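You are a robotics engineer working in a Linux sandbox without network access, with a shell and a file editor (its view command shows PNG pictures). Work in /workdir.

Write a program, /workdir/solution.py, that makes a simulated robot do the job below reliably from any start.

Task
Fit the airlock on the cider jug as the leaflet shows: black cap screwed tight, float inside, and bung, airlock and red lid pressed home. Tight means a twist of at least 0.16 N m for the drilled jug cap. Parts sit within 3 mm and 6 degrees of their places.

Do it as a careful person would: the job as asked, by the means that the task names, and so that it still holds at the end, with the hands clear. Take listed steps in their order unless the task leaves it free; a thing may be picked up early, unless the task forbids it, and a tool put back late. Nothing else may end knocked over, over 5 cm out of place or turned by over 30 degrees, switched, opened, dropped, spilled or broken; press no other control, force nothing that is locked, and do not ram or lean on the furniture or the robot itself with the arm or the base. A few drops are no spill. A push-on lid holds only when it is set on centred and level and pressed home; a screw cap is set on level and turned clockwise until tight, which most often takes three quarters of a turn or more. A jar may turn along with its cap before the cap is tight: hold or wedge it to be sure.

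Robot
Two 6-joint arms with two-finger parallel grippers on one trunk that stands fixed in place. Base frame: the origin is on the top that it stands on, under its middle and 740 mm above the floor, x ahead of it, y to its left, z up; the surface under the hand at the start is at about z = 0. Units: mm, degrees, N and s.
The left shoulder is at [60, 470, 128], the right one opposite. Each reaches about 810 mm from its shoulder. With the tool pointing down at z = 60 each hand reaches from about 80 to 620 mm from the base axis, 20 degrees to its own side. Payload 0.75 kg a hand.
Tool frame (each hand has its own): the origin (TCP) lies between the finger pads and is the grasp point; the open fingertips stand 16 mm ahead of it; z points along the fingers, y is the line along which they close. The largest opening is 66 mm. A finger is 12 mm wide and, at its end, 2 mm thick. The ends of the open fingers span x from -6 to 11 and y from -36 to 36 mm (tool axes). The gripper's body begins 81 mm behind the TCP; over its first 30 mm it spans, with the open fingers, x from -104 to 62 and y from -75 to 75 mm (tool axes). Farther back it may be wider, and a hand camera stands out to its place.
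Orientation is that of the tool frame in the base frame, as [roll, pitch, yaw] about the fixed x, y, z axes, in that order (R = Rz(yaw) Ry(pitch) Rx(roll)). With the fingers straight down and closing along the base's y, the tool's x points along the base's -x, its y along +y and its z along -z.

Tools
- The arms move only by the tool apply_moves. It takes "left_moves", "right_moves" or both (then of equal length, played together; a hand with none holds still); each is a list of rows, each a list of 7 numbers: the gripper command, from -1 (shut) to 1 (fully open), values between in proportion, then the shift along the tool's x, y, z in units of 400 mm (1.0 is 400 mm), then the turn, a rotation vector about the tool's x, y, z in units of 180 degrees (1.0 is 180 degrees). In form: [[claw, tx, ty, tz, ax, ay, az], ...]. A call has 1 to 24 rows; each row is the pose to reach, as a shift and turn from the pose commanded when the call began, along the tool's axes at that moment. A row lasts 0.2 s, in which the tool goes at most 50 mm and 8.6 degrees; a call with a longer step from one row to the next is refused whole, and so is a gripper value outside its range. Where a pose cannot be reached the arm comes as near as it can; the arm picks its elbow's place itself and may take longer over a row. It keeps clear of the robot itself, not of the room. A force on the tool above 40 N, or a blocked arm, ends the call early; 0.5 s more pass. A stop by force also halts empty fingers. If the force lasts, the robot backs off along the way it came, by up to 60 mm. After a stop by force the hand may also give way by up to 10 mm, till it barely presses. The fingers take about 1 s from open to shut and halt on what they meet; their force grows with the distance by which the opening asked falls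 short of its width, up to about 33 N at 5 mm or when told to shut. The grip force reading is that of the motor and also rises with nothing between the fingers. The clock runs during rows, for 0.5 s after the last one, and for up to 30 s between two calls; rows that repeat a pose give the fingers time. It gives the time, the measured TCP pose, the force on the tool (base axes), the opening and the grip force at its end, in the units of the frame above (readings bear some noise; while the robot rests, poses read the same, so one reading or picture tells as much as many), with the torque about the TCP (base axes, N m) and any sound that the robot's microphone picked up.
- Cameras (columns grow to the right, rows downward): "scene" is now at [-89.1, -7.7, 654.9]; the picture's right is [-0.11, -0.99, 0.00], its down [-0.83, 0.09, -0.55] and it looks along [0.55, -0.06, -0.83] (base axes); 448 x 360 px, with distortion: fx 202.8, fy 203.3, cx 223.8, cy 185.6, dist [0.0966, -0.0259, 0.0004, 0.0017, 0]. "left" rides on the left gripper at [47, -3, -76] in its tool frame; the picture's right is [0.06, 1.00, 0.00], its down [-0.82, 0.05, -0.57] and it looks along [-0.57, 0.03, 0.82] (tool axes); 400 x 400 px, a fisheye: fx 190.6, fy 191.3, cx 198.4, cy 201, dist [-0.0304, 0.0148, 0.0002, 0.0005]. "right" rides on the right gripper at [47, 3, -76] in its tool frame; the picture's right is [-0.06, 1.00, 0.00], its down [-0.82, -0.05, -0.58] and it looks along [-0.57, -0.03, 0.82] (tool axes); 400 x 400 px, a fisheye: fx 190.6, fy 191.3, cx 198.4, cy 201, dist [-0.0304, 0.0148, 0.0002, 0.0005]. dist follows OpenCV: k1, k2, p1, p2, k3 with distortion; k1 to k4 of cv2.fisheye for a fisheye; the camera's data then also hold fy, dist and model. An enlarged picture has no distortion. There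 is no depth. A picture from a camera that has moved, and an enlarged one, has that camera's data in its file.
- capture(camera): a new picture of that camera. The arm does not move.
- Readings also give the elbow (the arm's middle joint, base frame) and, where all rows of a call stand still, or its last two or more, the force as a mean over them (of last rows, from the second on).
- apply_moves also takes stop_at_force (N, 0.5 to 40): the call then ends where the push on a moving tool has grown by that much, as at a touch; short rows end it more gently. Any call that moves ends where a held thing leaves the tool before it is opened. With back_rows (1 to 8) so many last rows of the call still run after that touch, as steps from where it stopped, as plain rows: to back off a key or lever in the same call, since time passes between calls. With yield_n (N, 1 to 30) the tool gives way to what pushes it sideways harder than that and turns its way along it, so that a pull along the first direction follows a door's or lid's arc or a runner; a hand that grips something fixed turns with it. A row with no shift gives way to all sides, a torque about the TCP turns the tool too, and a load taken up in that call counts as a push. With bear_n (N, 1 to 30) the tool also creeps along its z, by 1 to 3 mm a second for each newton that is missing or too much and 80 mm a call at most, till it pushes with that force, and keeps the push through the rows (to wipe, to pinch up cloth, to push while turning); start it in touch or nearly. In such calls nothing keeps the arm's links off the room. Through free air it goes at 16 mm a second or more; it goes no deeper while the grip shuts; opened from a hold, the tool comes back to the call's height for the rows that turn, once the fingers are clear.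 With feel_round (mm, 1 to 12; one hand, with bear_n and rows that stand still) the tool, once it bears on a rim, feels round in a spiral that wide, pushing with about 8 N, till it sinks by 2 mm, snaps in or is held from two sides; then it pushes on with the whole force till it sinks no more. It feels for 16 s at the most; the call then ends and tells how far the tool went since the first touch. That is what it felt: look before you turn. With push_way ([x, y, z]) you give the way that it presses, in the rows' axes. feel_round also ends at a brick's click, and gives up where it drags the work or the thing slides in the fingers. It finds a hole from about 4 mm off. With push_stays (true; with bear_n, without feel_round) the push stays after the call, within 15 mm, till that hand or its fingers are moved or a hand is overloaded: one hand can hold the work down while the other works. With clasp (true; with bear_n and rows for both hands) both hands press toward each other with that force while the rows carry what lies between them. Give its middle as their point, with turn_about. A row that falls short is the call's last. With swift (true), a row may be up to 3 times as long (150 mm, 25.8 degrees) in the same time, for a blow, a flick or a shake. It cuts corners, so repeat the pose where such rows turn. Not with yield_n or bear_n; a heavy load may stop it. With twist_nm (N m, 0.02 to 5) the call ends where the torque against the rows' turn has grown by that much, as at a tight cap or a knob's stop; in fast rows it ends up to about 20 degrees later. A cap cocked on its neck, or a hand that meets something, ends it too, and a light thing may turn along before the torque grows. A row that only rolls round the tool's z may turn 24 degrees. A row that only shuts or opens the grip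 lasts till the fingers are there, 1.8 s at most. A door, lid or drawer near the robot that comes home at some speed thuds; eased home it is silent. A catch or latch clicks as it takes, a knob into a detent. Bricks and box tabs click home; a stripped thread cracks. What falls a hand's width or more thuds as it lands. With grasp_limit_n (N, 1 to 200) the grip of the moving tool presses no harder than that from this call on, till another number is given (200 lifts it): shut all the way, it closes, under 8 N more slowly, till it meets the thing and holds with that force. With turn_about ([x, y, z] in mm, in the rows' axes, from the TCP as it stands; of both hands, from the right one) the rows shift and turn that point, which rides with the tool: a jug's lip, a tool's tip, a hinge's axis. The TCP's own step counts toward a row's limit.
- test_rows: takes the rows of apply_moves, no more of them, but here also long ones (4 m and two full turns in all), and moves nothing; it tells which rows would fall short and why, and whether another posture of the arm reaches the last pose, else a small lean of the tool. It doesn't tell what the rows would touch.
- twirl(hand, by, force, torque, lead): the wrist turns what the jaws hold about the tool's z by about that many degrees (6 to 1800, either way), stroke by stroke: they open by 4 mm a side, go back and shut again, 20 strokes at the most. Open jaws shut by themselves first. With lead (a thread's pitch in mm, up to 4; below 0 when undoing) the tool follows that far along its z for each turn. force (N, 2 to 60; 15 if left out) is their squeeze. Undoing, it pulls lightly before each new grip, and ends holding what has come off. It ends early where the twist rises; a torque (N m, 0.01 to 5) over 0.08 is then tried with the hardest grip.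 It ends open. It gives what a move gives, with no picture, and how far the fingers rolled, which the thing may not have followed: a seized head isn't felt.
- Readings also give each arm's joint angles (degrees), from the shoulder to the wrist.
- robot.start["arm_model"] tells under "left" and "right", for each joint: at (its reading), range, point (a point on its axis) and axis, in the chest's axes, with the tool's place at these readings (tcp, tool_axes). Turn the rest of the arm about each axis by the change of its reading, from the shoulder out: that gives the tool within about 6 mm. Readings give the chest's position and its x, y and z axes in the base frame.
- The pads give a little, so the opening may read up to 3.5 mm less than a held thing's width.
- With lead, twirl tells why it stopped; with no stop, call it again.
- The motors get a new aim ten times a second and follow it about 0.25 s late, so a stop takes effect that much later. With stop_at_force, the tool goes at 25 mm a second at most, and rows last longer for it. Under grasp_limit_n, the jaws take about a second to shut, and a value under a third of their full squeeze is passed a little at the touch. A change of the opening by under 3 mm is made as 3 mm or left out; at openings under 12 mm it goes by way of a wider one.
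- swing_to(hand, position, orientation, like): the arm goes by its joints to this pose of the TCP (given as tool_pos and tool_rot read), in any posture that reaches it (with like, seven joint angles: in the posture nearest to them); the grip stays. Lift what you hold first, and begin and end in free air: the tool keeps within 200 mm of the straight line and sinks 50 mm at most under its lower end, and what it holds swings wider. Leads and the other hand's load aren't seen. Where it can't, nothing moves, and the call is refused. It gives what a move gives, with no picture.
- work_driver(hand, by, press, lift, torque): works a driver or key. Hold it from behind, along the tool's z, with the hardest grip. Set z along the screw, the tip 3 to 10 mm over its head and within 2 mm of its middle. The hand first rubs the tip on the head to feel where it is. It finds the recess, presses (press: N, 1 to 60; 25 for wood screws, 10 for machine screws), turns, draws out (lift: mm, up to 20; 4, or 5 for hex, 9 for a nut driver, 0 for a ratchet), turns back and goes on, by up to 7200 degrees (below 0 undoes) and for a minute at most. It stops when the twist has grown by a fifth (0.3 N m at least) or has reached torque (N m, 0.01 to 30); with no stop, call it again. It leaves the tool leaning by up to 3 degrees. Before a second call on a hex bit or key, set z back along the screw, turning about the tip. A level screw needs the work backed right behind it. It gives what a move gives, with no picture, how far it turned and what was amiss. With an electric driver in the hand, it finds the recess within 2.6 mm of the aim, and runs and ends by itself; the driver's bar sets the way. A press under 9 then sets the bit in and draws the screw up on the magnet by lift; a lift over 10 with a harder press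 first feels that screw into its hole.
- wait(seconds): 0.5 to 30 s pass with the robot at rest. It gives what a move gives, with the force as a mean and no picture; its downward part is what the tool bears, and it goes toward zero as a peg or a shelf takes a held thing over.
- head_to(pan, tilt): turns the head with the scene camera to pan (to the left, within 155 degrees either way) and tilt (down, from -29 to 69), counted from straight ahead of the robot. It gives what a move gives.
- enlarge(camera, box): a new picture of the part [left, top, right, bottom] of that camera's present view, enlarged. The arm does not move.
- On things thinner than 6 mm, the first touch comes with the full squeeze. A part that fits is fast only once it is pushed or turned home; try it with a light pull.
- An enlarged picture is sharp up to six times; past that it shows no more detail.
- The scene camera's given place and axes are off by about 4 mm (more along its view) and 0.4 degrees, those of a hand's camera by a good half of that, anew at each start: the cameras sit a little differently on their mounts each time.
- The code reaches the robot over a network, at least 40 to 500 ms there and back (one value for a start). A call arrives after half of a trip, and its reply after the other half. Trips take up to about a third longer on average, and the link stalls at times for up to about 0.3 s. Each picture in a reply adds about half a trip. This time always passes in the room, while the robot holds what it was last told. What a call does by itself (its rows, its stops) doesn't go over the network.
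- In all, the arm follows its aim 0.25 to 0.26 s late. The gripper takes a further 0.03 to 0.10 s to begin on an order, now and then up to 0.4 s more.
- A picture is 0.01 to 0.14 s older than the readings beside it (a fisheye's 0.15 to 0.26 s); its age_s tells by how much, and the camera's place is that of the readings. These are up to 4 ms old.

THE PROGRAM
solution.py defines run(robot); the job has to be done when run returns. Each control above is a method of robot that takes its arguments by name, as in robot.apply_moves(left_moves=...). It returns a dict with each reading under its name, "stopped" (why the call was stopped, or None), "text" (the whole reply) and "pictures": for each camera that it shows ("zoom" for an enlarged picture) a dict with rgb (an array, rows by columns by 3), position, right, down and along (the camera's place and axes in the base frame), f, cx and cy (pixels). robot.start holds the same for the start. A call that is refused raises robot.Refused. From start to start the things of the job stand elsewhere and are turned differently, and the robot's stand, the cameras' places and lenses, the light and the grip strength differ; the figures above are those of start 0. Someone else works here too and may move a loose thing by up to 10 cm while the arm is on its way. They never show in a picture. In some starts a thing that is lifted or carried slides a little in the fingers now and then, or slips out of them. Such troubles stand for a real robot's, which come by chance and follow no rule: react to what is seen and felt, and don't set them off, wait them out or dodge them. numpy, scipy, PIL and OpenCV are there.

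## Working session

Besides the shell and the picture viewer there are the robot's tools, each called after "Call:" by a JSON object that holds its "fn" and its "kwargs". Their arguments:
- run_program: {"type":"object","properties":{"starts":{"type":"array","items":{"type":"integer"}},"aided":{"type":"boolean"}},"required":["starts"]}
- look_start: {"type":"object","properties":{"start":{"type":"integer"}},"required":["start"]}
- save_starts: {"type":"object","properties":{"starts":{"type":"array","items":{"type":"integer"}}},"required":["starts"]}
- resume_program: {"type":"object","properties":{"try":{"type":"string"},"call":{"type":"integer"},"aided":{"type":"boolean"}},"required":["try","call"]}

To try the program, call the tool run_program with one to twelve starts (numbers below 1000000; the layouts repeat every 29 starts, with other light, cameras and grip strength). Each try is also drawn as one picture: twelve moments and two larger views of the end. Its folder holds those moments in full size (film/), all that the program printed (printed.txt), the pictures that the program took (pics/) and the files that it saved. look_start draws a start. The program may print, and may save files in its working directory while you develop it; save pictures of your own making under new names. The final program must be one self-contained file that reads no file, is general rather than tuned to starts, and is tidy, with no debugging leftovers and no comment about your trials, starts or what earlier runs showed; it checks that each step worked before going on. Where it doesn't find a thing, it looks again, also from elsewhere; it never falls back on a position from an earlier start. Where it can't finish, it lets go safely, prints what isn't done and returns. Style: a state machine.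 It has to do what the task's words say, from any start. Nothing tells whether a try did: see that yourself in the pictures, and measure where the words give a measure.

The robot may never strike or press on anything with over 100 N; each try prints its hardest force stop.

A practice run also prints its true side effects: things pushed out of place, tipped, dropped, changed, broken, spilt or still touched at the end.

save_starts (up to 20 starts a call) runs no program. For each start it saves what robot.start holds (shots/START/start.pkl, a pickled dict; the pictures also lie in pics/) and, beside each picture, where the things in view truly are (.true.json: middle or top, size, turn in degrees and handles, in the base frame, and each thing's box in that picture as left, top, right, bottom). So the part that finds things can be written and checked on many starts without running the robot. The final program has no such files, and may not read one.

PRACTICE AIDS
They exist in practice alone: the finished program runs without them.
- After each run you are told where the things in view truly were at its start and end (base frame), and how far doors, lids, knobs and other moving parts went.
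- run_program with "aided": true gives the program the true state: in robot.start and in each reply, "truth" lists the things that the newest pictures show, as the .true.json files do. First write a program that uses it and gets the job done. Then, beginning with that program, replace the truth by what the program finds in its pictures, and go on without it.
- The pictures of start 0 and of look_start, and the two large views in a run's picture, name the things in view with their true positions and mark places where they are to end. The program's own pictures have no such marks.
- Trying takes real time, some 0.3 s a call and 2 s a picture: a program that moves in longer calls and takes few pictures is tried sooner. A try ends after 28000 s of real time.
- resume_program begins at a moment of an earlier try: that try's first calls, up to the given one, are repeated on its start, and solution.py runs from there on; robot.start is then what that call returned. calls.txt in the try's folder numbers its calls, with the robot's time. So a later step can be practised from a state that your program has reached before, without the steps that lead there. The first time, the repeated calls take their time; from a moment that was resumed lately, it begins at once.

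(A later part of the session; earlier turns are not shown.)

```bash
cd /workdir && ls -la . src runs | head -120 && cat build.sh && wc -l src/*.py && cat src/a_geometry.py src/b_shapes.py
```

```text
.:
total 204
drwxr-xr-x  8 agent agent  4096 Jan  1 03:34 .
drwxr-xr-x 22 root  root   4096 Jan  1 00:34 ..
drwxr-xr-x  2 agent agent  4096 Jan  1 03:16 __pycache__
-rw-r--r--  1 agent agent 45085 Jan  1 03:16 airlock.py
-rw-r--r--  1 agent agent  1556 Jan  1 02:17 an1.py
-rw-r--r--  1 agent agent  1414 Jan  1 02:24 an2.py
-rw-r--r--  1 agent agent  1547 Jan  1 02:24 an3.py
-rw-r--r--  1 agent agent  1063 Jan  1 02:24 an4.py
-rw-r--r--  1 agent agent  2603 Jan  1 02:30 an5.py
-rw-r--r--  1 agent agent   861 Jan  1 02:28 an6.py
-rw-r--r--  1 agent agent  2114 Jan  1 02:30 an7.py
-rw-r--r--  1 agent agent   574 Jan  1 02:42 an8.py
-rwxr-xr-x  1 agent agent    93 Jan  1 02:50 build.sh
-rw-r--r--  1 agent agent  2216 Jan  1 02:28 calib.py
-rw-r--r--  1 agent agent  3028 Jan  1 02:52 dev.py
-rw-r--r--  1 agent agent  1006 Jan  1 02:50 dv.py
-rw-r--r--  1 agent agent  1582 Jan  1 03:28 exp_full.py
-rw-r--r--  1 agent agent   441 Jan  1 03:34 exp_tiles.py
-rw-r--r--  1 agent agent   588 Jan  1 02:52 fits.py
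-rw-r--r--  1 agent agent  3453 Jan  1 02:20 kin.py
-rw-r--r--  1 agent agent  2255 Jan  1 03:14 lag.py
-rw-r--r--  1 agent agent  1026 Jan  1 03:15 lag2.py
-rw-r--r--  1 agent agent  1290 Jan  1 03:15 lag3.py
-rw-r--r--  1 agent agent   464 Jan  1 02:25 lm.py
-rw-r--r--  1 agent agent   616 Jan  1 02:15 mont.py
drwxr-xr-x  2 agent agent  4096 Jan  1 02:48 pics
-rw-r--r--  1 agent agent   882 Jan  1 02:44 pl.py
drwxr-xr-x 39 agent agent  4096 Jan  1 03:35 runs
-rw-r--r--  1 agent agent   637 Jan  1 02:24 shapes0.py
drwxr-xr-x 31 agent agent  4096 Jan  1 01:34 shots
-rw-r--r--  1 agent agent   441 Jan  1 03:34 solution.py
drwxr-xr-x  2 agent agent  4096 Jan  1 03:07 src
drwxr-xr-x  3 agent agent  4096 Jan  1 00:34 start0
-rw-r--r--  1 agent agent   615 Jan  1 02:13 summ.py
-rw-r--r--  1 agent agent   492 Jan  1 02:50 t1.py
-rw-r--r--  1 agent agent  1245 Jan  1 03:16 t2.py
-rw-r--r--  1 agent agent   611 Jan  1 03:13 tr.py
-rw-r--r--  1 agent agent  6012 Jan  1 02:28 vis.py

runs:
total 156
drwxr-xr-x 39 agent agent 4096 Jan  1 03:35 .
drwxr-xr-x  8 agent agent 4096 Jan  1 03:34 ..
drwxr-xr-x  3 agent agent 4096 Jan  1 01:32 002_start1
drwxr-xr-x  4 agent agent 4096 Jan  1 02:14 004_start5
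drwxr-xr-x  4 agent agent 4096 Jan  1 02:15 005_start5
drwxr-xr-x  4 agent agent 4096 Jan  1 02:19 006_start5
drwxr-xr-x  4 agent agent 4096 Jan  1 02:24 007_start1
drwxr-xr-x  4 agent agent 4096 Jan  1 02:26 008_start0
drwxr-xr-x  4 agent agent 4096 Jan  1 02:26 008_start1
drwxr-xr-x  4 agent agent 4096 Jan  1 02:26 008_start18
drwxr-xr-x  4 agent agent 4096 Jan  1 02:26 008_start5
drwxr-xr-x  4 agent agent 4096 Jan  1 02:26 008_start7
drwxr-xr-x  4 agent agent 4096 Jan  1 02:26 008_start8
drwxr-xr-x  4 agent agent 4096 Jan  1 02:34 009_start1
drwxr-xr-x  4 agent agent 4096 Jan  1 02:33 009_start25
drwxr-xr-x  4 agent agent 4096 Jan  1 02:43 010_start0
drwxr-xr-x  4 agent agent 4096 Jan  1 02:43 010_start7
drwxr-xr-x  4 agent agent 4096 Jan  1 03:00 011_start8
drwxr-xr-x  4 agent agent 4096 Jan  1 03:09 012_start1
drwxr-xr-x  4 agent agent 4096 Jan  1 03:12 012_start25
drwxr-xr-x  4 agent agent 4096 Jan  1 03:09 012_start3
drwxr-xr-x  4 agent agent 4096 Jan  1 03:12 012_start8
drwxr-xr-x  4 agent agent 4096 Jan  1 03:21 013_start1
drwxr-xr-x  4 agent agent 4096 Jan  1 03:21 013_start25
drwxr-xr-x  4 agent agent 4096 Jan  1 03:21 013_start3
drwxr-xr-x  4 agent agent 4096 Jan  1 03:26 013_start8
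drwxr-xr-x  4 agent agent 4096 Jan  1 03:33 014_start25
drwxr-xr-x  4 agent agent 4096 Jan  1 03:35 015_start116
drwxr-xr-x  4 agent agent 4096 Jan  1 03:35 015_start117
drwxr-xr-x  4 agent agent 4096 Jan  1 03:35 015_start118
drwxr-xr-x  4 agent agent 4096 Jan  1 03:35 015_start119
drwxr-xr-x  4 agent agent 4096 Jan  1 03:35 015_start120
drwxr-xr-x  4 agent agent 4096 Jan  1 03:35 015_start121
drwxr-xr-x  4 agent agent 4096 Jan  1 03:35 015_start122
drwxr-xr-x  4 agent agent 4096 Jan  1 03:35 015_start123
drwxr-xr-x  4 agent agent 4096 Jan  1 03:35 015_start124
drwxr-xr-x  4 agent agent 4096 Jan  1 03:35 015_start125
drwxr-xr-x  4 agent agent 4096 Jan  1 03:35 015_start126
drwxr-xr-x  4 agent agent 4096 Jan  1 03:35 015_start127

src:
total 60
drwxr-xr-x 2 agent agent  4096 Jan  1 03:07 .
drwxr-xr-x 8 agent agent  4096 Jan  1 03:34 ..
-rw-r--r-- 1 agent agent  2395 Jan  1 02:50 a_geometry.py
-rw-r--r-- 1 agent agent  4797 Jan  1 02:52 b_shapes.py
-rw-r--r-- 1 agent agent  7532 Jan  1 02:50 c_vision.py
-rw-r--r-- 1 agent agent 12021 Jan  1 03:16 d_arm.py
-rw-r--r-- 1 agent agent  3519 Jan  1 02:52 e_room.py
-rw-r--r-- 1 agent agent 14821 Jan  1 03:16 g_job.py
#!/bin/sh
cd /workdir && cat src/[a-z]_*.py > airlock.py && python3 -m py_compile airlock.py
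   79 src/a_geometry.py
   88 src/b_shapes.py
  130 src/c_vision.py
  234 src/d_arm.py
   70 src/e_room.py
  351 src/g_job.py
  952 total
"""Fit an airlock on a cider jug: cap, bung, airlock, float and lid, in the leaflet's order.

Lengths are in mm, angles in degrees, forces in N. A pose is a 4 x 4 matrix. The frame of a
thing has its origin in the middle of its lower end, and its z along its axis.
"""
from dataclasses import dataclass

import cv2
import numpy as np
from scipy.spatial.transform import Rotation

UP = np.array([0., 0., 1.])
inv, norm = np.linalg.inv, np.linalg.norm


class Trouble(Exception):
    """A step did not work out; the message tells how."""


# ---------------------------------------------------------------- geometry

def unit(vectors):
    return vectors / norm(vectors, axis=-1, keepdims=True)


def turn(vector):
    return Rotation.from_rotvec(np.radians(vector)).as_matrix()


def turn_of(rotation):
    return np.degrees(Rotation.from_matrix(rotation).as_rotvec())


def about(axis, angle):
    """Rotations about 'y' or 'z', one for each angle."""
    c, s = np.cos(np.radians(angle)), np.sin(np.radians(angle))
    o, i = np.zeros_like(c), np.ones_like(c)
    rows = [[c, o, s], [o, i, o], [-s, o, c]] if axis == 'y' else [[c, -s, o], [s, c, o], [o, o, i]]
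    return np.moveaxis(np.array(rows), (0, 1), (-2, -1))


def pose(position=(0, 0, 0), rotation=np.eye(3)):
    shape = np.broadcast_shapes(np.shape(position)[:-1], np.shape(rotation)[:-2])
    result = np.zeros(shape + (4, 4))
    result[..., :3, :3], result[..., :3, 3], result[..., 3, 3] = rotation, position, 1
    return result


def spin(angle):
    return pose(rotation=about('z', angle))


def raised(poses, height):
    return pose(np.multiply.outer(height, UP)) @ poses


def put(poses, points):
    """Points, given in the frame of each pose, in the outer frame."""
    return np.atleast_2d(points) @ np.swapaxes(poses[..., :3, :3], -1, -2) + poses[..., None, :3, 3]


def nudged(start, change, pivot):
    """A pose shifted by change[:3] and tilted by change[3:5] about a point on its axis."""
    tilt = pose(pivot * UP, turn([change[3], change[4], 0])) @ pose(-pivot * UP)
    return pose(change[:3]) @ start @ tilt


def angle_between(a, b):
    return np.degrees(np.arccos(np.clip(unit(a) @ unit(b), -1, 1)))


def grid(*axes):
    return np.stack(np.meshgrid(*axes, indexing='ij'), -1).reshape(-1, len(axes)).astype(float)


def span(reach, step):
    return step * np.arange(-(reach // step), reach // step + 1)


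# ---------------------------------------------------------------- the things

class Shape:
    """A body of revolution. Its outer profile, its bore and its rings are (height, radius) pairs."""

    def __init__(self, outer, rings, bore=((0, 0),)):
        self.outer, self.rings, self.bore = np.array(outer, float), rings, np.array(bore, float)
        self.sides = [(a, b) for a, b in zip(outer, outer[1:]) if b[0] - a[0] > 2]
        self.top, self.radius = self.outer[-1, 0], self.outer[:, 1].max()
        self.middle = (self.outer[0, 0] + self.top) / 2

    def hides(self, points, eye):
        """Which points the body hides from the eye; all in its own frame."""
        depths = np.r_[np.arange(.5, 8, .75), np.arange(8, 2 * self.radius + self.top - self.outer[0, 0], 2.)]
        rays = points[:, None] + unit(eye - points)[:, None] * depths[:, None]
        z, r = rays[..., 2], np.hypot(rays[..., 0], rays[..., 1])
        outer = np.minimum(*[np.interp(z + skin, *self.outer.T, left=0, right=0) for skin in (-.25, .25)])
        bore = np.maximum(*[np.interp(z + skin, *self.bore.T) for skin in (-.25, .25)])
        return ((r < outer - .25) & (r > bore + .25 * (bore > 0))).any(1)

    def edges(self, eye, step):
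        """Points and tangents of the rings and flanks that the eye sees."""
        points, tangents = [], []
        for z, r in self.rings:
            a = np.linspace(0, 2 * np.pi, int(np.clip(2 * np.pi * r / step, 12, 140)), endpoint=False)
            points.append(np.c_[r * np.cos(a), r * np.sin(a), z + 0 * a])
            tangents.append(np.c_[-np.sin(a), np.cos(a), 0 * a])
        for (z0, r0), (z1, r1) in self.sides:
            grazing = (r0 + (r1 - r0) / (z1 - z0) * (eye[2] - z0)) / max(norm(eye[:2]), 1e-6)
            for way in (-1, 1) if abs(grazing) < 1 else ():
                a = np.arctan2(eye[1], eye[0]) + way * np.arccos(grazing)
                ends = np.array([[r * np.cos(a), r * np.sin(a), z] for z, r in ((z0, r0), (z1, r1))])
                line, tangent = dotted(*ends, step)
                points.append(line)
                tangents.append(tangent)
        points, tangents = np.concatenate(points), np.concatenate(tangents)
        seen = ~self.hides(points, eye)
        return points[seen], tangents[seen]


class Fingers:
    """The outline of the two fingertips, in the tool frame."""
    CORNERS = np.array([(16, 16.8, -20), (8.6, 1.5, 16), (8.6, 0, 16), (-1.4, 0, 16), (-14.2, 3.6, -20)])
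    middle = 0

    def __init__(self, opening):
        self.lines = [(self.CORNERS + [0, opening / 2, 0]) * [1, way, 1] for way in (-1, 1)]

    def edges(self, eye, step):
        parts = [dotted(a, b, step) for line in self.lines for a, b in zip(line, line[1:])]
        return [np.concatenate(column) for column in zip(*parts)]


def dotted(start, end, step):
    count = int(np.clip(norm(end - start) / step, 2, 50))
    along = (np.arange(count)[:, None] + .5) / count
    return start + (end - start) * along, np.tile(unit(end - start), (count, 1))


@dataclass(eq=False)
class Thing:
    name: str
    shape: Shape
    seat: float = 0      # height of its lower end over the table when it is fitted
    entry: float = 0     # how far over its seat it can first meet what lies beneath
    low: float = 0       # how far down it the fingertips reach when it stands
    waist: float = 0     # where the pads take it when it lies
    fixing: str = ''     # the state that makes it fast


JUG = Thing('jug', Shape([(0, 61.8), (3, 63), (128, 63), (159, 57.5), (182, 42), (206.5, 16.6), (232, 16.9)],
                         [(0, 61.8), (206.5, 16.4), (232, 17.15), (232, 13)], [(205, 0), (206, 13)]))
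NECK = Shape([(206.5, 16.6), (232, 16.9)], [(206.5, 16.4), (232, 17.15), (232, 13)], [(0, 13)])
CAP = Thing('black cap', Shape([(0, 21), (16, 21)], [(0, 21), (16, 21), (16, 9.15)], [(12.5, 18), (12.6, 9.15)]),
            seat=219, entry=13, low=4, waist=8, fixing='screw')
BUNG = Thing('bung', Shape([(0, 8.9), (10, 8.9), (10.01, 13.5), (26, 13.5)],
                           [(0, 8.9), (10, 13.5), (26, 13.5), (26, 6.1), (24.5, 4.5)], [(24.5, 4.5), (26, 6.1)]),
             seat=225, entry=10, low=13, waist=21, fixing='press')
AIRLOCK = Thing('airlock', Shape([(0, 4.4), (18.3, 4.4), (18.31, 6.9), (34.3, 6.9), (34.31, 18), (96, 18)],
                                 [(1, 4.4), (18.3, 6.9), (34.3, 18), (66.5, 18), (96, 18)]),
                seat=233, entry=18, low=50, waist=58, fixing='press')
FLOAT = Thing('float', Shape([(0, 12), (36, 12)], [(0, 12), (36, 12)]),
              seat=283, entry=46, low=25, waist=30, fixing='let_in')
LID = Thing('red lid', Shape([(0, 21), (13, 21)], [(0, 21), (13, 21)]),
            seat=319, entry=10, low=2.5, waist=7, fixing='press')
PARTS = [CAP, BUNG, AIRLOCK, FLOAT, LID]
```

```bash
cd /workdir && cat src/c_vision.py && cat src/e_room.py
```

```text
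# ---------------------------------------------------------------- seeing

def camera_of(picture):
    return pose(picture['position'], np.column_stack([picture[key] for key in ('right', 'down', 'along')]))


class View:
    """A picture, and the pose of its camera in whatever frame the work is done in."""

    def __init__(self, picture, camera, scale=1.):
        self.picture, self.camera, self.eye, self.scale = picture, camera, camera[:3, 3], scale
        self.rgb = cv2.resize(picture['rgb'], None, fx=scale, fy=scale, interpolation=cv2.INTER_AREA)
        smooth = cv2.GaussianBlur(self.rgb.astype(np.float32), (0, 0), .9)
        level = cv2.GaussianBlur(smooth.mean(2), (0, 0), 2)[..., None] + 40
        self.gradient = [cv2.Sobel(smooth, -1, *order) / 8 / level for order in ((1, 0), (0, 1))]

    def pixels(self, points):
        lens = self.picture
        x, y, z = np.moveaxis((points - self.eye) @ self.camera[:3, :3], -1, 0)
        if lens.get('model') == 'fisheye':
            r = np.hypot(x, y) + 1e-9
            angle = np.arctan2(r, z)
            stretch = angle * np.polyval([*lens['dist'][::-1], 1], angle ** 2) / r
            x, y = x * stretch, y * stretch
        else:
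            k1, k2, p1, p2, k3 = lens.get('dist', np.zeros(5))
            x, y = x / np.maximum(z, 1), y / np.maximum(z, 1)
            r2 = x * x + y * y
            stretch = np.polyval([k3, k2, k1, 1], np.minimum(r2, 2.2))
            x, y = (x * stretch + 2 * p1 * x * y + p2 * (r2 + 2 * x * x),
                    y * stretch + 2 * p2 * x * y + p1 * (r2 + 2 * y * y))
        pixels = np.stack([lens['cx'] + lens['f'] * x, lens['cy'] + lens.get('fy', lens['f']) * y], -1)
        return (pixels + .5) * self.scale - .5

    def shows(self, pixels):
        inside = ((pixels > 2) & (pixels < np.array(self.rgb.shape[1::-1]) - 3)).all(-1)
        if self.picture.get('model') == 'fisheye':
            inside &= norm(pixels - len(self.rgb) / 2, axis=-1) < .48 * len(self.rgb)
        return inside

    def pixels_per_mm(self, point):
        return self.scale * self.picture['f'] / max((point - self.eye) @ self.camera[:3, 2], .5 * norm(point - self.eye))

    @staticmethod
    def sample(image, pixels):
        return cv2.remap(image, pixels.astype(np.float32), None, cv2.INTER_LINEAR)

    def outline(self, shape, where, others=(), spacing=4):
        """The points of a shape's edges that show, with their pixels and the edges' normals there."""
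        step = spacing / self.pixels_per_mm(put(where, shape.middle * UP)[0])
        points, tangents = shape.edges(put(inv(where), self.eye)[0], step)
        pixels = self.pixels(put(where, points))
        along = unit(self.pixels(put(where, points + .1 * tangents)) - pixels + 1e-9)
        seen = self.shows(pixels)
        for other, place in others:
            seen &= ~other.hides(put(inv(place) @ where, points), put(inv(place), self.eye)[0])
        return points[seen], pixels[seen], along[seen, ::-1] * [-1, 1]

    @staticmethod
    def contrast(gx, gy, nx, ny):
        """The part of the colour gradient that runs along a normal rather than across it."""
        return np.maximum(norm(gx * nx + gy * ny, axis=-1) - norm(gy * nx - gx * ny, axis=-1), 0)

    def scan(self, shape, where, shifts, step, covers=()):
        """How well the outline meets edges at each shift of its pose; the shifts lie `step` apart."""
        scale = min(1., 3 / step / self.pixels_per_mm(put(where, shape.middle * UP)[0]))
        coarse = View(self.picture, self.camera, scale)
        points, _, normals = coarse.outline(shape, where, covers, 2.5)
        if len(points) < 8:
            return np.zeros(len(shifts))
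        maps = []
        for a in np.arange(12) * np.pi / 12:
            edge = self.contrast(*coarse.gradient, np.cos(a), np.sin(a)).astype(np.float32) ** 2
            maps.append(cv2.GaussianBlur(cv2.dilate(edge / (edge + .02 ** 2), np.ones((2, 2))), (0, 0), .8))
        way = np.round(np.arctan2(normals[:, 1], normals[:, 0]) * 12 / np.pi).astype(int) % 12
        pixels = coarse.pixels(put(where, points) + shifts[:, None])
        shown = coarse.shows(pixels)
        column, row = np.moveaxis((pixels + 1).astype(int) * shown[..., None], -1, 0)
        return (np.array(maps)[way, row, column] * shown).mean(1)

    def nearest_edges(self, pixels, normals, width):
        """How far along each normal the likeliest edge lies, and how surely it is one."""
        steps = span(np.ceil(2.5 * width + 1), .5)
        track = pixels[:, None] + normals[:, None] * steps[:, None]
        edge = self.contrast(*[self.sample(g, track) for g in self.gradient], *normals.T[..., None, None])
        before, here, after = edge[:, :-2], edge[:, 1:-1], edge[:, 2:]
        sure = ((here > before) & (here >= after)) * here ** 2 / (here ** 2 + .015 ** 2)
        offset = steps[1:-1] + .25 * np.clip((before - after) / np.minimum(before - 2 * here + after, -1e-9), -1, 1)
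        best = (sure * here ** .25 * np.exp(-.5 * (steps[1:-1] / 1.3 / width) ** 2)).argmax(1)
        return offset[np.arange(len(best)), best], sure[np.arange(len(best)), best]

    def align(self, model, spread, start=None, covers=(), widths=(6, 4, 3, 2, 1.5, 1, 1)):
        """Fit the numbers of a model, which gives (shape, pose) pairs, to the picture's edges.

        Gives the numbers and, for each shape, the share of its outline that lies on an edge.
        """
        numbers = np.zeros(len(spread)) if start is None else np.array(start, float)
        prior = np.diag(np.array(spread, float) ** -2)
        for width in widths:
            items, varied = model(numbers), [model(numbers + .01 * e) for e in np.eye(len(numbers))]
            rows = []
            for i, (shape, where) in enumerate(items):
                points, pixels, normals = self.outline(shape, where, [*covers, *items[:i], *items[i + 1:]])
                if len(points) < 8:
                    return numbers, np.zeros(len(items))
                slopes = [((self.pixels(put(v[i][1], points)) - pixels) * normals).sum(1) / .01 for v in varied]
                rows.append((np.transpose(slopes), *self.nearest_edges(pixels, normals, width)))
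            slope, offset, sure = map(np.concatenate, zip(*rows))
            change = np.zeros(len(numbers))
            for slack in (3, 2, 1, 1, 1, 1):
                weight = sure / 4 / (1 + ((offset - slope @ change) / (.7 * width * slack)) ** 2) ** 2
                change = np.linalg.solve(slope.T * weight @ slope + prior, slope.T * weight @ offset - prior @ numbers)
            numbers = numbers + change
        return numbers, np.array([np.mean(s * (np.abs(o - j @ change) < 1.5)) for j, o, s in rows])

    def locate(self, shape, guess, reach, tilt, covers=()):
        """The pose of a shape within `reach` (mm along each axis) of a guess, and the quality of the fit."""
        step = max(1.5, np.prod(reach) ** (1 / 3) / 6)
        shifts = grid(*[span(r, step) for r in reach])
        scores = self.scan(shape, guess, shifts, step, covers)
        fits = []
        for _ in range(3):
            shift = shifts[scores.argmax()]
            scores = np.where(norm(shifts - shift, axis=1) < 2.5 * step, -1, scores)
            numbers, (quality,) = self.align(lambda x: [(shape, nudged(guess, x, shape.middle))],
                                             [*reach, tilt, tilt], [*shift, 0, 0], covers)
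            fits.append((nudged(guess, numbers, shape.middle), quality))
        return max(fits, key=lambda fit: fit[1])


# ---------------------------------------------------------------- the room

# Upright cylinders (x, y, radius, top): the camera's post and the feet of the arms.
ROBOT = [(0, 0, 38, 800), (60, 470, 95, 30), (60, -470, 95, 30), (60, 470, 55, 170), (60, -470, 55, 170)]
UNSEEN = [(700, 0, 560, 265)]    # stands in for everything until the table has been looked at
MARGIN = 35.                     # kept from everything on the way


def cylinders_of(thing, where):
    if thing is JUG:
        return [(*where[:2, 3], 64, 212), (*where[:2, 3], 22, 232)]
    heights = np.arange(thing.shape.top - 6, 0, -12)
    radii = np.interp(heights, *thing.shape.outer.T)
    rise = 6 * abs(where[2, 2]) + radii * np.sqrt(max(0, 1 - where[2, 2] ** 2))
    points = put(where, heights[:, None] * UP)
    return np.c_[points[:, :2], radii, points[:, 2] + rise].tolist()


def balls_of(part, held):
    heights = np.arange(6, part.shape.top, 20)
    return np.c_[put(held, heights[:, None] * UP), np.interp(heights, *part.shape.outer.T)].tolist()


def gaps(points, cylinders):
    """The distance from each point to the nearest cylinder."""
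    x, y, radius, top = np.transpose(cylinders)
    aside, above = np.hypot(points[..., :1] - x, points[..., 1:2] - y) - radius, points[..., 2:] - top
    return (np.hypot(aside.clip(0), above.clip(0)) + np.maximum(aside, above).clip(None, 0)).min(-1)


def clearance(arm, joints, cylinders, opening, load=()):
    """The least distance of the arm from the cylinders and the table, which the fingers may come near."""
    centres, radii = arm.balls(joints, opening, load)
    over_table = centres[..., 2] + 18 * (np.arange(len(radii)) < 8)
    return (np.minimum(gaps(centres, cylinders), over_table) - radii).min(-1)


def awkwardness(arm, tools, rise, cylinders, opening):
    """The cost of reaching tool poses from `rise` mm above them; endless where it can't be done."""
    low, high = arm.solve(tools), arm.solve(raised(tools, rise))
    cost = np.maximum(strain(low), strain(high)) + np.where(np.abs(high - low).max(-1) > 45, np.inf, 0)
    cost += .1 * (low[..., 3] / 90) ** 2
    able = np.isfinite(cost)
    room = np.minimum(*[clearance(arm, joints[able], cylinders, opening) for joints in (low, high)])
    cost[able] += np.where(room < 2, np.inf, (np.maximum(20 - room, 0) / 12) ** 2)
    return cost


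def route(arm, goal, cylinders, load=()):
    """Postures from the arm's aim to a goal that keep the margin as well as may be."""
    random = np.random.default_rng(0)
    opening = max(arm.opening, arm.gap)
    best = np.linspace(arm.aim, goal, 4)
    for spread in (0, 40, 25, 15, 8, 4):
        paths = np.tile(best, (60 if spread else 1, 1, 1))
        paths[1:, 1:3] += random.normal(size=(len(paths) - 1, 2, 6)).cumsum(1) * [.6, .6, .8, .5, .5, .3] * spread
        paths[:, 1:3] = paths[:, 1:3].clip(*LIMITS)
        samples = np.concatenate([np.linspace(paths[:, i], paths[:, i + 1], 10, axis=1) for i in range(3)], 1)
        room = clearance(arm, samples, cylinders, opening, load)
        tips = forward(samples)[0][..., :3, 3]
        lengths = norm(np.diff(tips, axis=1), axis=-1) + 2 * np.abs(np.diff(samples, axis=1)).max(-1)
        costs = (lengths * (1 + (np.maximum(MARGIN - room[:, 1:], 0) / 8) ** 2)).sum(1)
        best, room = paths[costs.argmin()], room[costs.argmin()]
        if not spread and room.min() > MARGIN:
            break
    if room.min() < min(room[0], room[-1], 15) - 8:
        raise Trouble('there is no clear way')
    return best
```

```bash
cd /workdir && cat src/d_arm.py
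```

```text
# ---------------------------------------------------------------- the arms

UPPER_ARM, CRANK, FOREARM, HAND = 305.9, 11.31, 300., 199.7
WIDEST = 66.
# The six joints, from the shoulder out. The limits keep clear of a straight elbow and a straight wrist.
LIMITS = np.array([[-170, -100, 30, -170, 15, -170], [170, 66, 152, 170, 122, 170]])
EASY = np.array([[-120, -80, 55, -70, 35, -110], [120, 50, 135, 70, 105, 110]])
STIFFNESS = np.array([4.7, 4.7, 4.7, 1.4, 1.4, 1.4])   # N m for a degree


def forward(joints):
    """The tool pose and the elbow, seen from the shoulder."""
    pan, lift, bend, roll, pitch, twist = np.moveaxis(joints, -1, 0)
    elbow = about('z', pan) @ about('y', lift + CRANK) @ UP * UPPER_ARM
    forearm = about('z', pan) @ about('y', lift + bend)
    tool = forearm @ about('z', roll) @ about('y', pitch) @ about('z', twist)
    return pose(elbow + forearm @ UP * FOREARM + tool @ UP * HAND, tool), elbow


def inverse(tool):
    """The joints for a tool pose seen from the shoulder; out of reach, the elbow comes out straight."""
    x, y, z = np.moveaxis(tool[..., :3, 3] - tool[..., :3, 2] * HAND, -1, 0)
    bend = np.arccos(np.clip((x * x + y * y + z * z - UPPER_ARM ** 2 - FOREARM ** 2) / (2 * UPPER_ARM * FOREARM), -1, 1))
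    lift = np.arctan2(np.hypot(x, y), z) - np.arctan2(FOREARM * np.sin(bend), UPPER_ARM + FOREARM * np.cos(bend))
    pan = np.arctan2(y, x)
    wrist = about('y', -np.degrees(lift + bend)) @ about('z', -np.degrees(pan)) @ tool[..., :3, :3]
    joints = [pan, lift, bend, np.arctan2(wrist[..., 1, 2], wrist[..., 0, 2]),
              np.arccos(np.clip(wrist[..., 2, 2], -1, 1)), np.arctan2(wrist[..., 2, 1], -wrist[..., 2, 0])]
    return np.degrees(np.stack(joints, -1)) + [0, -CRANK, CRANK, 0, 0, 0]


def strain(joints):
    """Zero for an easy posture, one for each joint at its limit, endless beyond."""
    share = np.maximum((joints[..., None, :] - EASY) / (LIMITS - EASY), 0).max(-2)
    return np.where(share > 1, np.inf, share ** 2).sum(-1)


def command_for(joints, way=0):
    """The command at which the joints rest at a posture, or (way 1 or -1) just begin to move on from it.

    The lifting joints sag, and their friction makes a dead band; both grow with the reach.
    """
    lift, bend, roll, pitch = np.radians(joints[1:5])
    hand = HAND * (np.sin(lift + bend) * np.cos(pitch) + np.cos(lift + bend) * np.sin(pitch) * np.cos(roll))
    forearm, upper_arm = FOREARM * np.sin(lift + bend), UPPER_ARM * np.sin(lift + np.radians(CRANK))
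    lever = np.array([0, upper_arm + .7 * forearm + .3 * hand, forearm + .4 * hand, 0, 0, 0])
    sag, band = [.05, .25, .05, 0, 0, 0] + .0019 * lever, [.27, .13, .03, .15, .15, .15] + .00145 * np.abs(lever)
    return joints - sag + way * band


class Arm:
    """One arm: it moves by joint postures, makes up for their friction and learns where it truly is."""

    def __init__(self, robot, side):
        self.robot, self.side = robot, side
        self.shoulder = np.array([60., 470. if side == 'left' else -470., 128.])
        self.errors = np.zeros(9)      # of the six joints' readings and of the shoulder's place
        self.doubt = np.diag([1.5, 1, 1, 2.5, 2.5, 2.5, 2.5, 2.5, 2.5]) ** 2
        self.read(robot.start)
        self.given_mount = inv(self.reading) @ camera_of(robot.start['pictures'][side])
        self.mount = None              # the camera's true pose on the hand, once it is measured
        self.aim, self.aim_known = command_for(self.joints), False
        self.opening = WIDEST

    def read(self, reply):
        self.reply = reply
        position, angles, self.force, self.torque, self.gap = [
            np.array(reply[f'{self.side}_{key}']) for key in ('tool_pos', 'tool_rot', 'wrist_force', 'wrist_torque', 'opening')]
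        self.reading = pose(position, Rotation.from_euler('xyz', angles, degrees=True).as_matrix())

    @property
    def joints(self):
        return inverse(pose(-self.shoulder) @ self.reading)

    @property
    def tool(self):
        return self.tool_at(self.joints, self.errors)

    def tool_at(self, joints, errors):
        return pose(self.shoulder + errors[6:]) @ forward(joints + errors[:6])[0]

    def solve(self, tool):
        return inverse(pose(-self.shoulder - self.errors[6:]) @ tool) - self.errors[:6]

    def balls(self, joints, opening, load=()):
        """Centres and radii of balls that fill the arm and its load; the fingers come first."""
        fingers = [(3, way * (opening / 2 + .7 * r), z, r)
                   for z, r in ((11, 4), (0, 7), (-18, 12), (-42, 19)) for way in (-1, 1)]
        hand = np.array([*fingers, (0, -45, -85, 30), (0, 45, -85, 30), (0, 0, -110, 38), (42, 0, -95, 21),
                         (-72, 0, -105, 30), (0, 0, -155, 38), *load])
        tool, elbow = forward(joints + self.errors[:6])
        wrist = tool[..., :3, 3] - tool[..., :3, 2] * HAND
        links = np.stack([elbow + (wrist - elbow) * share for share in (0, .25, .5, .75, 1)], -2)
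        return np.concatenate([put(tool, hand[:, :3]), links], -2) + self.shoulder, np.r_[hand[:, 3], [45] * 5]

    # moving

    def play(self, postures, **options):
        """Send postures as rows. Tells whether they all ran."""
        for first in range(0, len(postures), 24):
            chunk = np.array(postures[first:first + 24])
            steps = inv(forward(self.aim)[0]) @ forward(chunk)[0]
            claw = np.full(len(chunk), 2 * self.opening / WIDEST - 1)
            rows = np.c_[claw, steps[:, :3, 3] / 400, turn_of(steps[:, :3, :3]) / 180]
            self.read(self.robot.apply_moves(**{f'{self.side}_moves': rows.tolist()}, **options))
            if self.reply['stopped']:
                self.aim, self.aim_known = command_for(self.joints) - self.giving(self.force), False
                return False
            self.aim = chunk[-1]
        return True

    def follow(self, corners, step=36., **options):
        """Go through postures in rows of at most `step` mm, starting and ending gently."""
        corners = np.array(corners)
        dense = np.concatenate([np.linspace(a, b, 40, endpoint=False) for a, b in zip(corners, corners[1:])] + [corners[-1:]])
        tools = forward(dense)[0]
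        moves = inv(tools[:-1]) @ tools[1:]
        length = np.r_[0, np.cumsum(np.maximum(norm(moves[:, :3, 3], axis=1) / step, norm(turn_of(moves[:, :3, :3]), axis=1) / 7.5))]
        paces = np.ones(int(length[-1]) + 2)
        paces[[0, -1]] = .5
        marks = np.cumsum(paces) / paces.sum() * length[-1]
        return self.play(np.column_stack([np.interp(marks, length, column) for column in dense.T]), **options)

    def steer(self, goal, step=15.):
        """One short move that aims the true tool at a goal, with the joints' dead band taken up."""
        wanted = self.solve(goal) - self.joints
        if np.abs(wanted).max() > 60 or np.any(np.abs(self.joints + wanted - LIMITS.mean(0)) > np.ptp(LIMITS, axis=0) / 2 + 6):
            raise Trouble('the place is out of reach')
        way = np.sign(wanted) * (np.abs(wanted) > .08)
        start = self.aim + way * np.maximum(way * (command_for(self.joints, way) - self.aim), 0)
        if not self.follow([start, start + wanted], step):
            raise Trouble('the hand was stopped')

    def settle(self, goal, within=.8):
        for _ in range(4):
            self.steer(goal)
            if norm((self.tool - goal)[:3, 3]) < within:
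                break

    def rise(self, height):
        """Go straight up, or as nearly so as the joints' ranges let."""
        goal = self.solve(raised(self.tool, height))
        self.steer(self.tool_at(goal.clip(LIMITS[0] - 5, LIMITS[1] + 2), self.errors))

    def set_opening(self, opening):
        if opening != self.opening:
            self.opening = opening
            self.play([self.aim])

    def confirm_aim(self):
        """After a stop, or at the start, the command is only roughly known: set it outright."""
        if not self.aim_known:
            tool = self.tool_at(self.aim, np.zeros(9))
            self.read(self.robot.swing_to(
                hand=self.side, position=tool[:3, 3].tolist(), like=self.reply[f'{self.side}_joint angles'],
                orientation=Rotation.from_matrix(tool[:3, :3]).as_euler('xyz', degrees=True).tolist()))
            self.aim_known = True

    def giving(self, force):
        """How far the soft joints give under a force on the tool."""
        tools = forward(self.joints + np.r_[np.zeros((1, 6)), .01 * np.eye(6)])[0][:, :3, 3]
        return (tools[1:] - tools[0]) / np.radians(.01) / 1000 @ force / STIFFNESS

    def push(self, force):
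        """One step toward pushing straight down with a force: no sideways push, which would tip the jug."""
        missing = force * UP - self.force
        missing = np.clip(missing - np.clip(missing, -1, 1) * [1.5, 1.5, 0], -9, 9) * [.6, .6, .9]
        aim = self.aim - self.giving(missing)
        self.play([(self.aim + aim) / 2, aim])

    # seeing

    def zoom(self, box):
        picture = self.robot.enlarge(camera=self.side, box=[int(edge) for edge in box])['pictures']['zoom']
        self.reading = camera_of(picture) @ inv(self.given_mount)
        return picture

    def measure_mount(self):
        """Find how the camera sits on the hand from where it shows the fingertips."""
        picture, fingers = self.zoom([120, 120, 280, 280]), Fingers(self.gap)
        view, camera = View(picture, self.given_mount), pose(self.given_mount[:3, 3])

        def model(numbers):
            return [(fingers, camera @ pose(numbers[:3], turn(numbers[3:])) @ inv(camera))]

        shifts = grid(*[span(7, 1)] * 3)
        start = [*shifts[view.scan(fingers, pose(), shifts, 1).argmax()], 0, 0, 0]
        numbers, (quality,) = view.align(model, [2.5, 2.5, 2.5, .25, .25, .25], start)
        if quality > .5:
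            self.mount = inv(model(numbers)[0][1]) @ self.given_mount

    def look(self, items, margin):
        """A close view of (shape, pose) pairs, with `margin` mm round them."""
        mount = self.given_mount if self.mount is None else self.mount
        whole = View(self.robot.start['pictures'][self.side], self.tool @ mount)
        box = frame_round(whole, items, margin)
        return View(self.zoom(box), self.tool @ mount)

    def learn(self, seen, expected, height):
        """Refine the arm's errors from a thing seen at one pose that should be at another.

        Gives the thing's pose as it is seen with the refined errors.
        """
        joints, in_hand = self.joints, inv(self.tool) @ seen

        def miss(errors):
            off = self.tool_at(joints, errors) @ in_hand - expected
            return np.r_[off[:3, 3] + height * off[:3, 2], np.degrees(off[:3, 2])]

        residual, noise = miss(self.errors), np.diag([4., 4, 2, 1, 1, 1]) ** 2
        slope = np.column_stack([(miss(self.errors + .01 * e) - residual) / .01 for e in np.eye(9)])
        self.doubt += np.eye(9) * .1 ** 2
        spread = slope @ self.doubt @ slope.T + noise
        surprise = np.maximum(residual ** 2 / np.diag(spread) / 4, 1)
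        gain = self.doubt @ slope.T @ inv(spread + np.diag(np.diag(spread) * (surprise ** 2 - 1)))
        self.errors = self.errors - gain @ residual
        self.doubt = self.doubt - gain @ slope @ self.doubt
        return self.tool @ in_hand


def frame_round(view, items, margin):
    """The box of a whole view that holds (shape, pose) pairs with `margin` mm round them."""
    corners = []
    for shape, where in items:
        for z, r in shape.outer:
            centre = put(where, z * UP)
            reach = (r + margin) * view.pixels_per_mm(centre[0])
            corners += [view.pixels(centre)[0] - reach, view.pixels(centre)[0] + reach]
    low, high, size = np.min(corners, 0), np.max(corners, 0), np.array(view.rgb.shape[1::-1])
    half = size / 2 * np.clip(((high - low) / size).max(), 1 / 6, .7)
    middle = np.clip((low + high) / 2, half, size - half)
    return np.r_[middle - half, middle + half]
```

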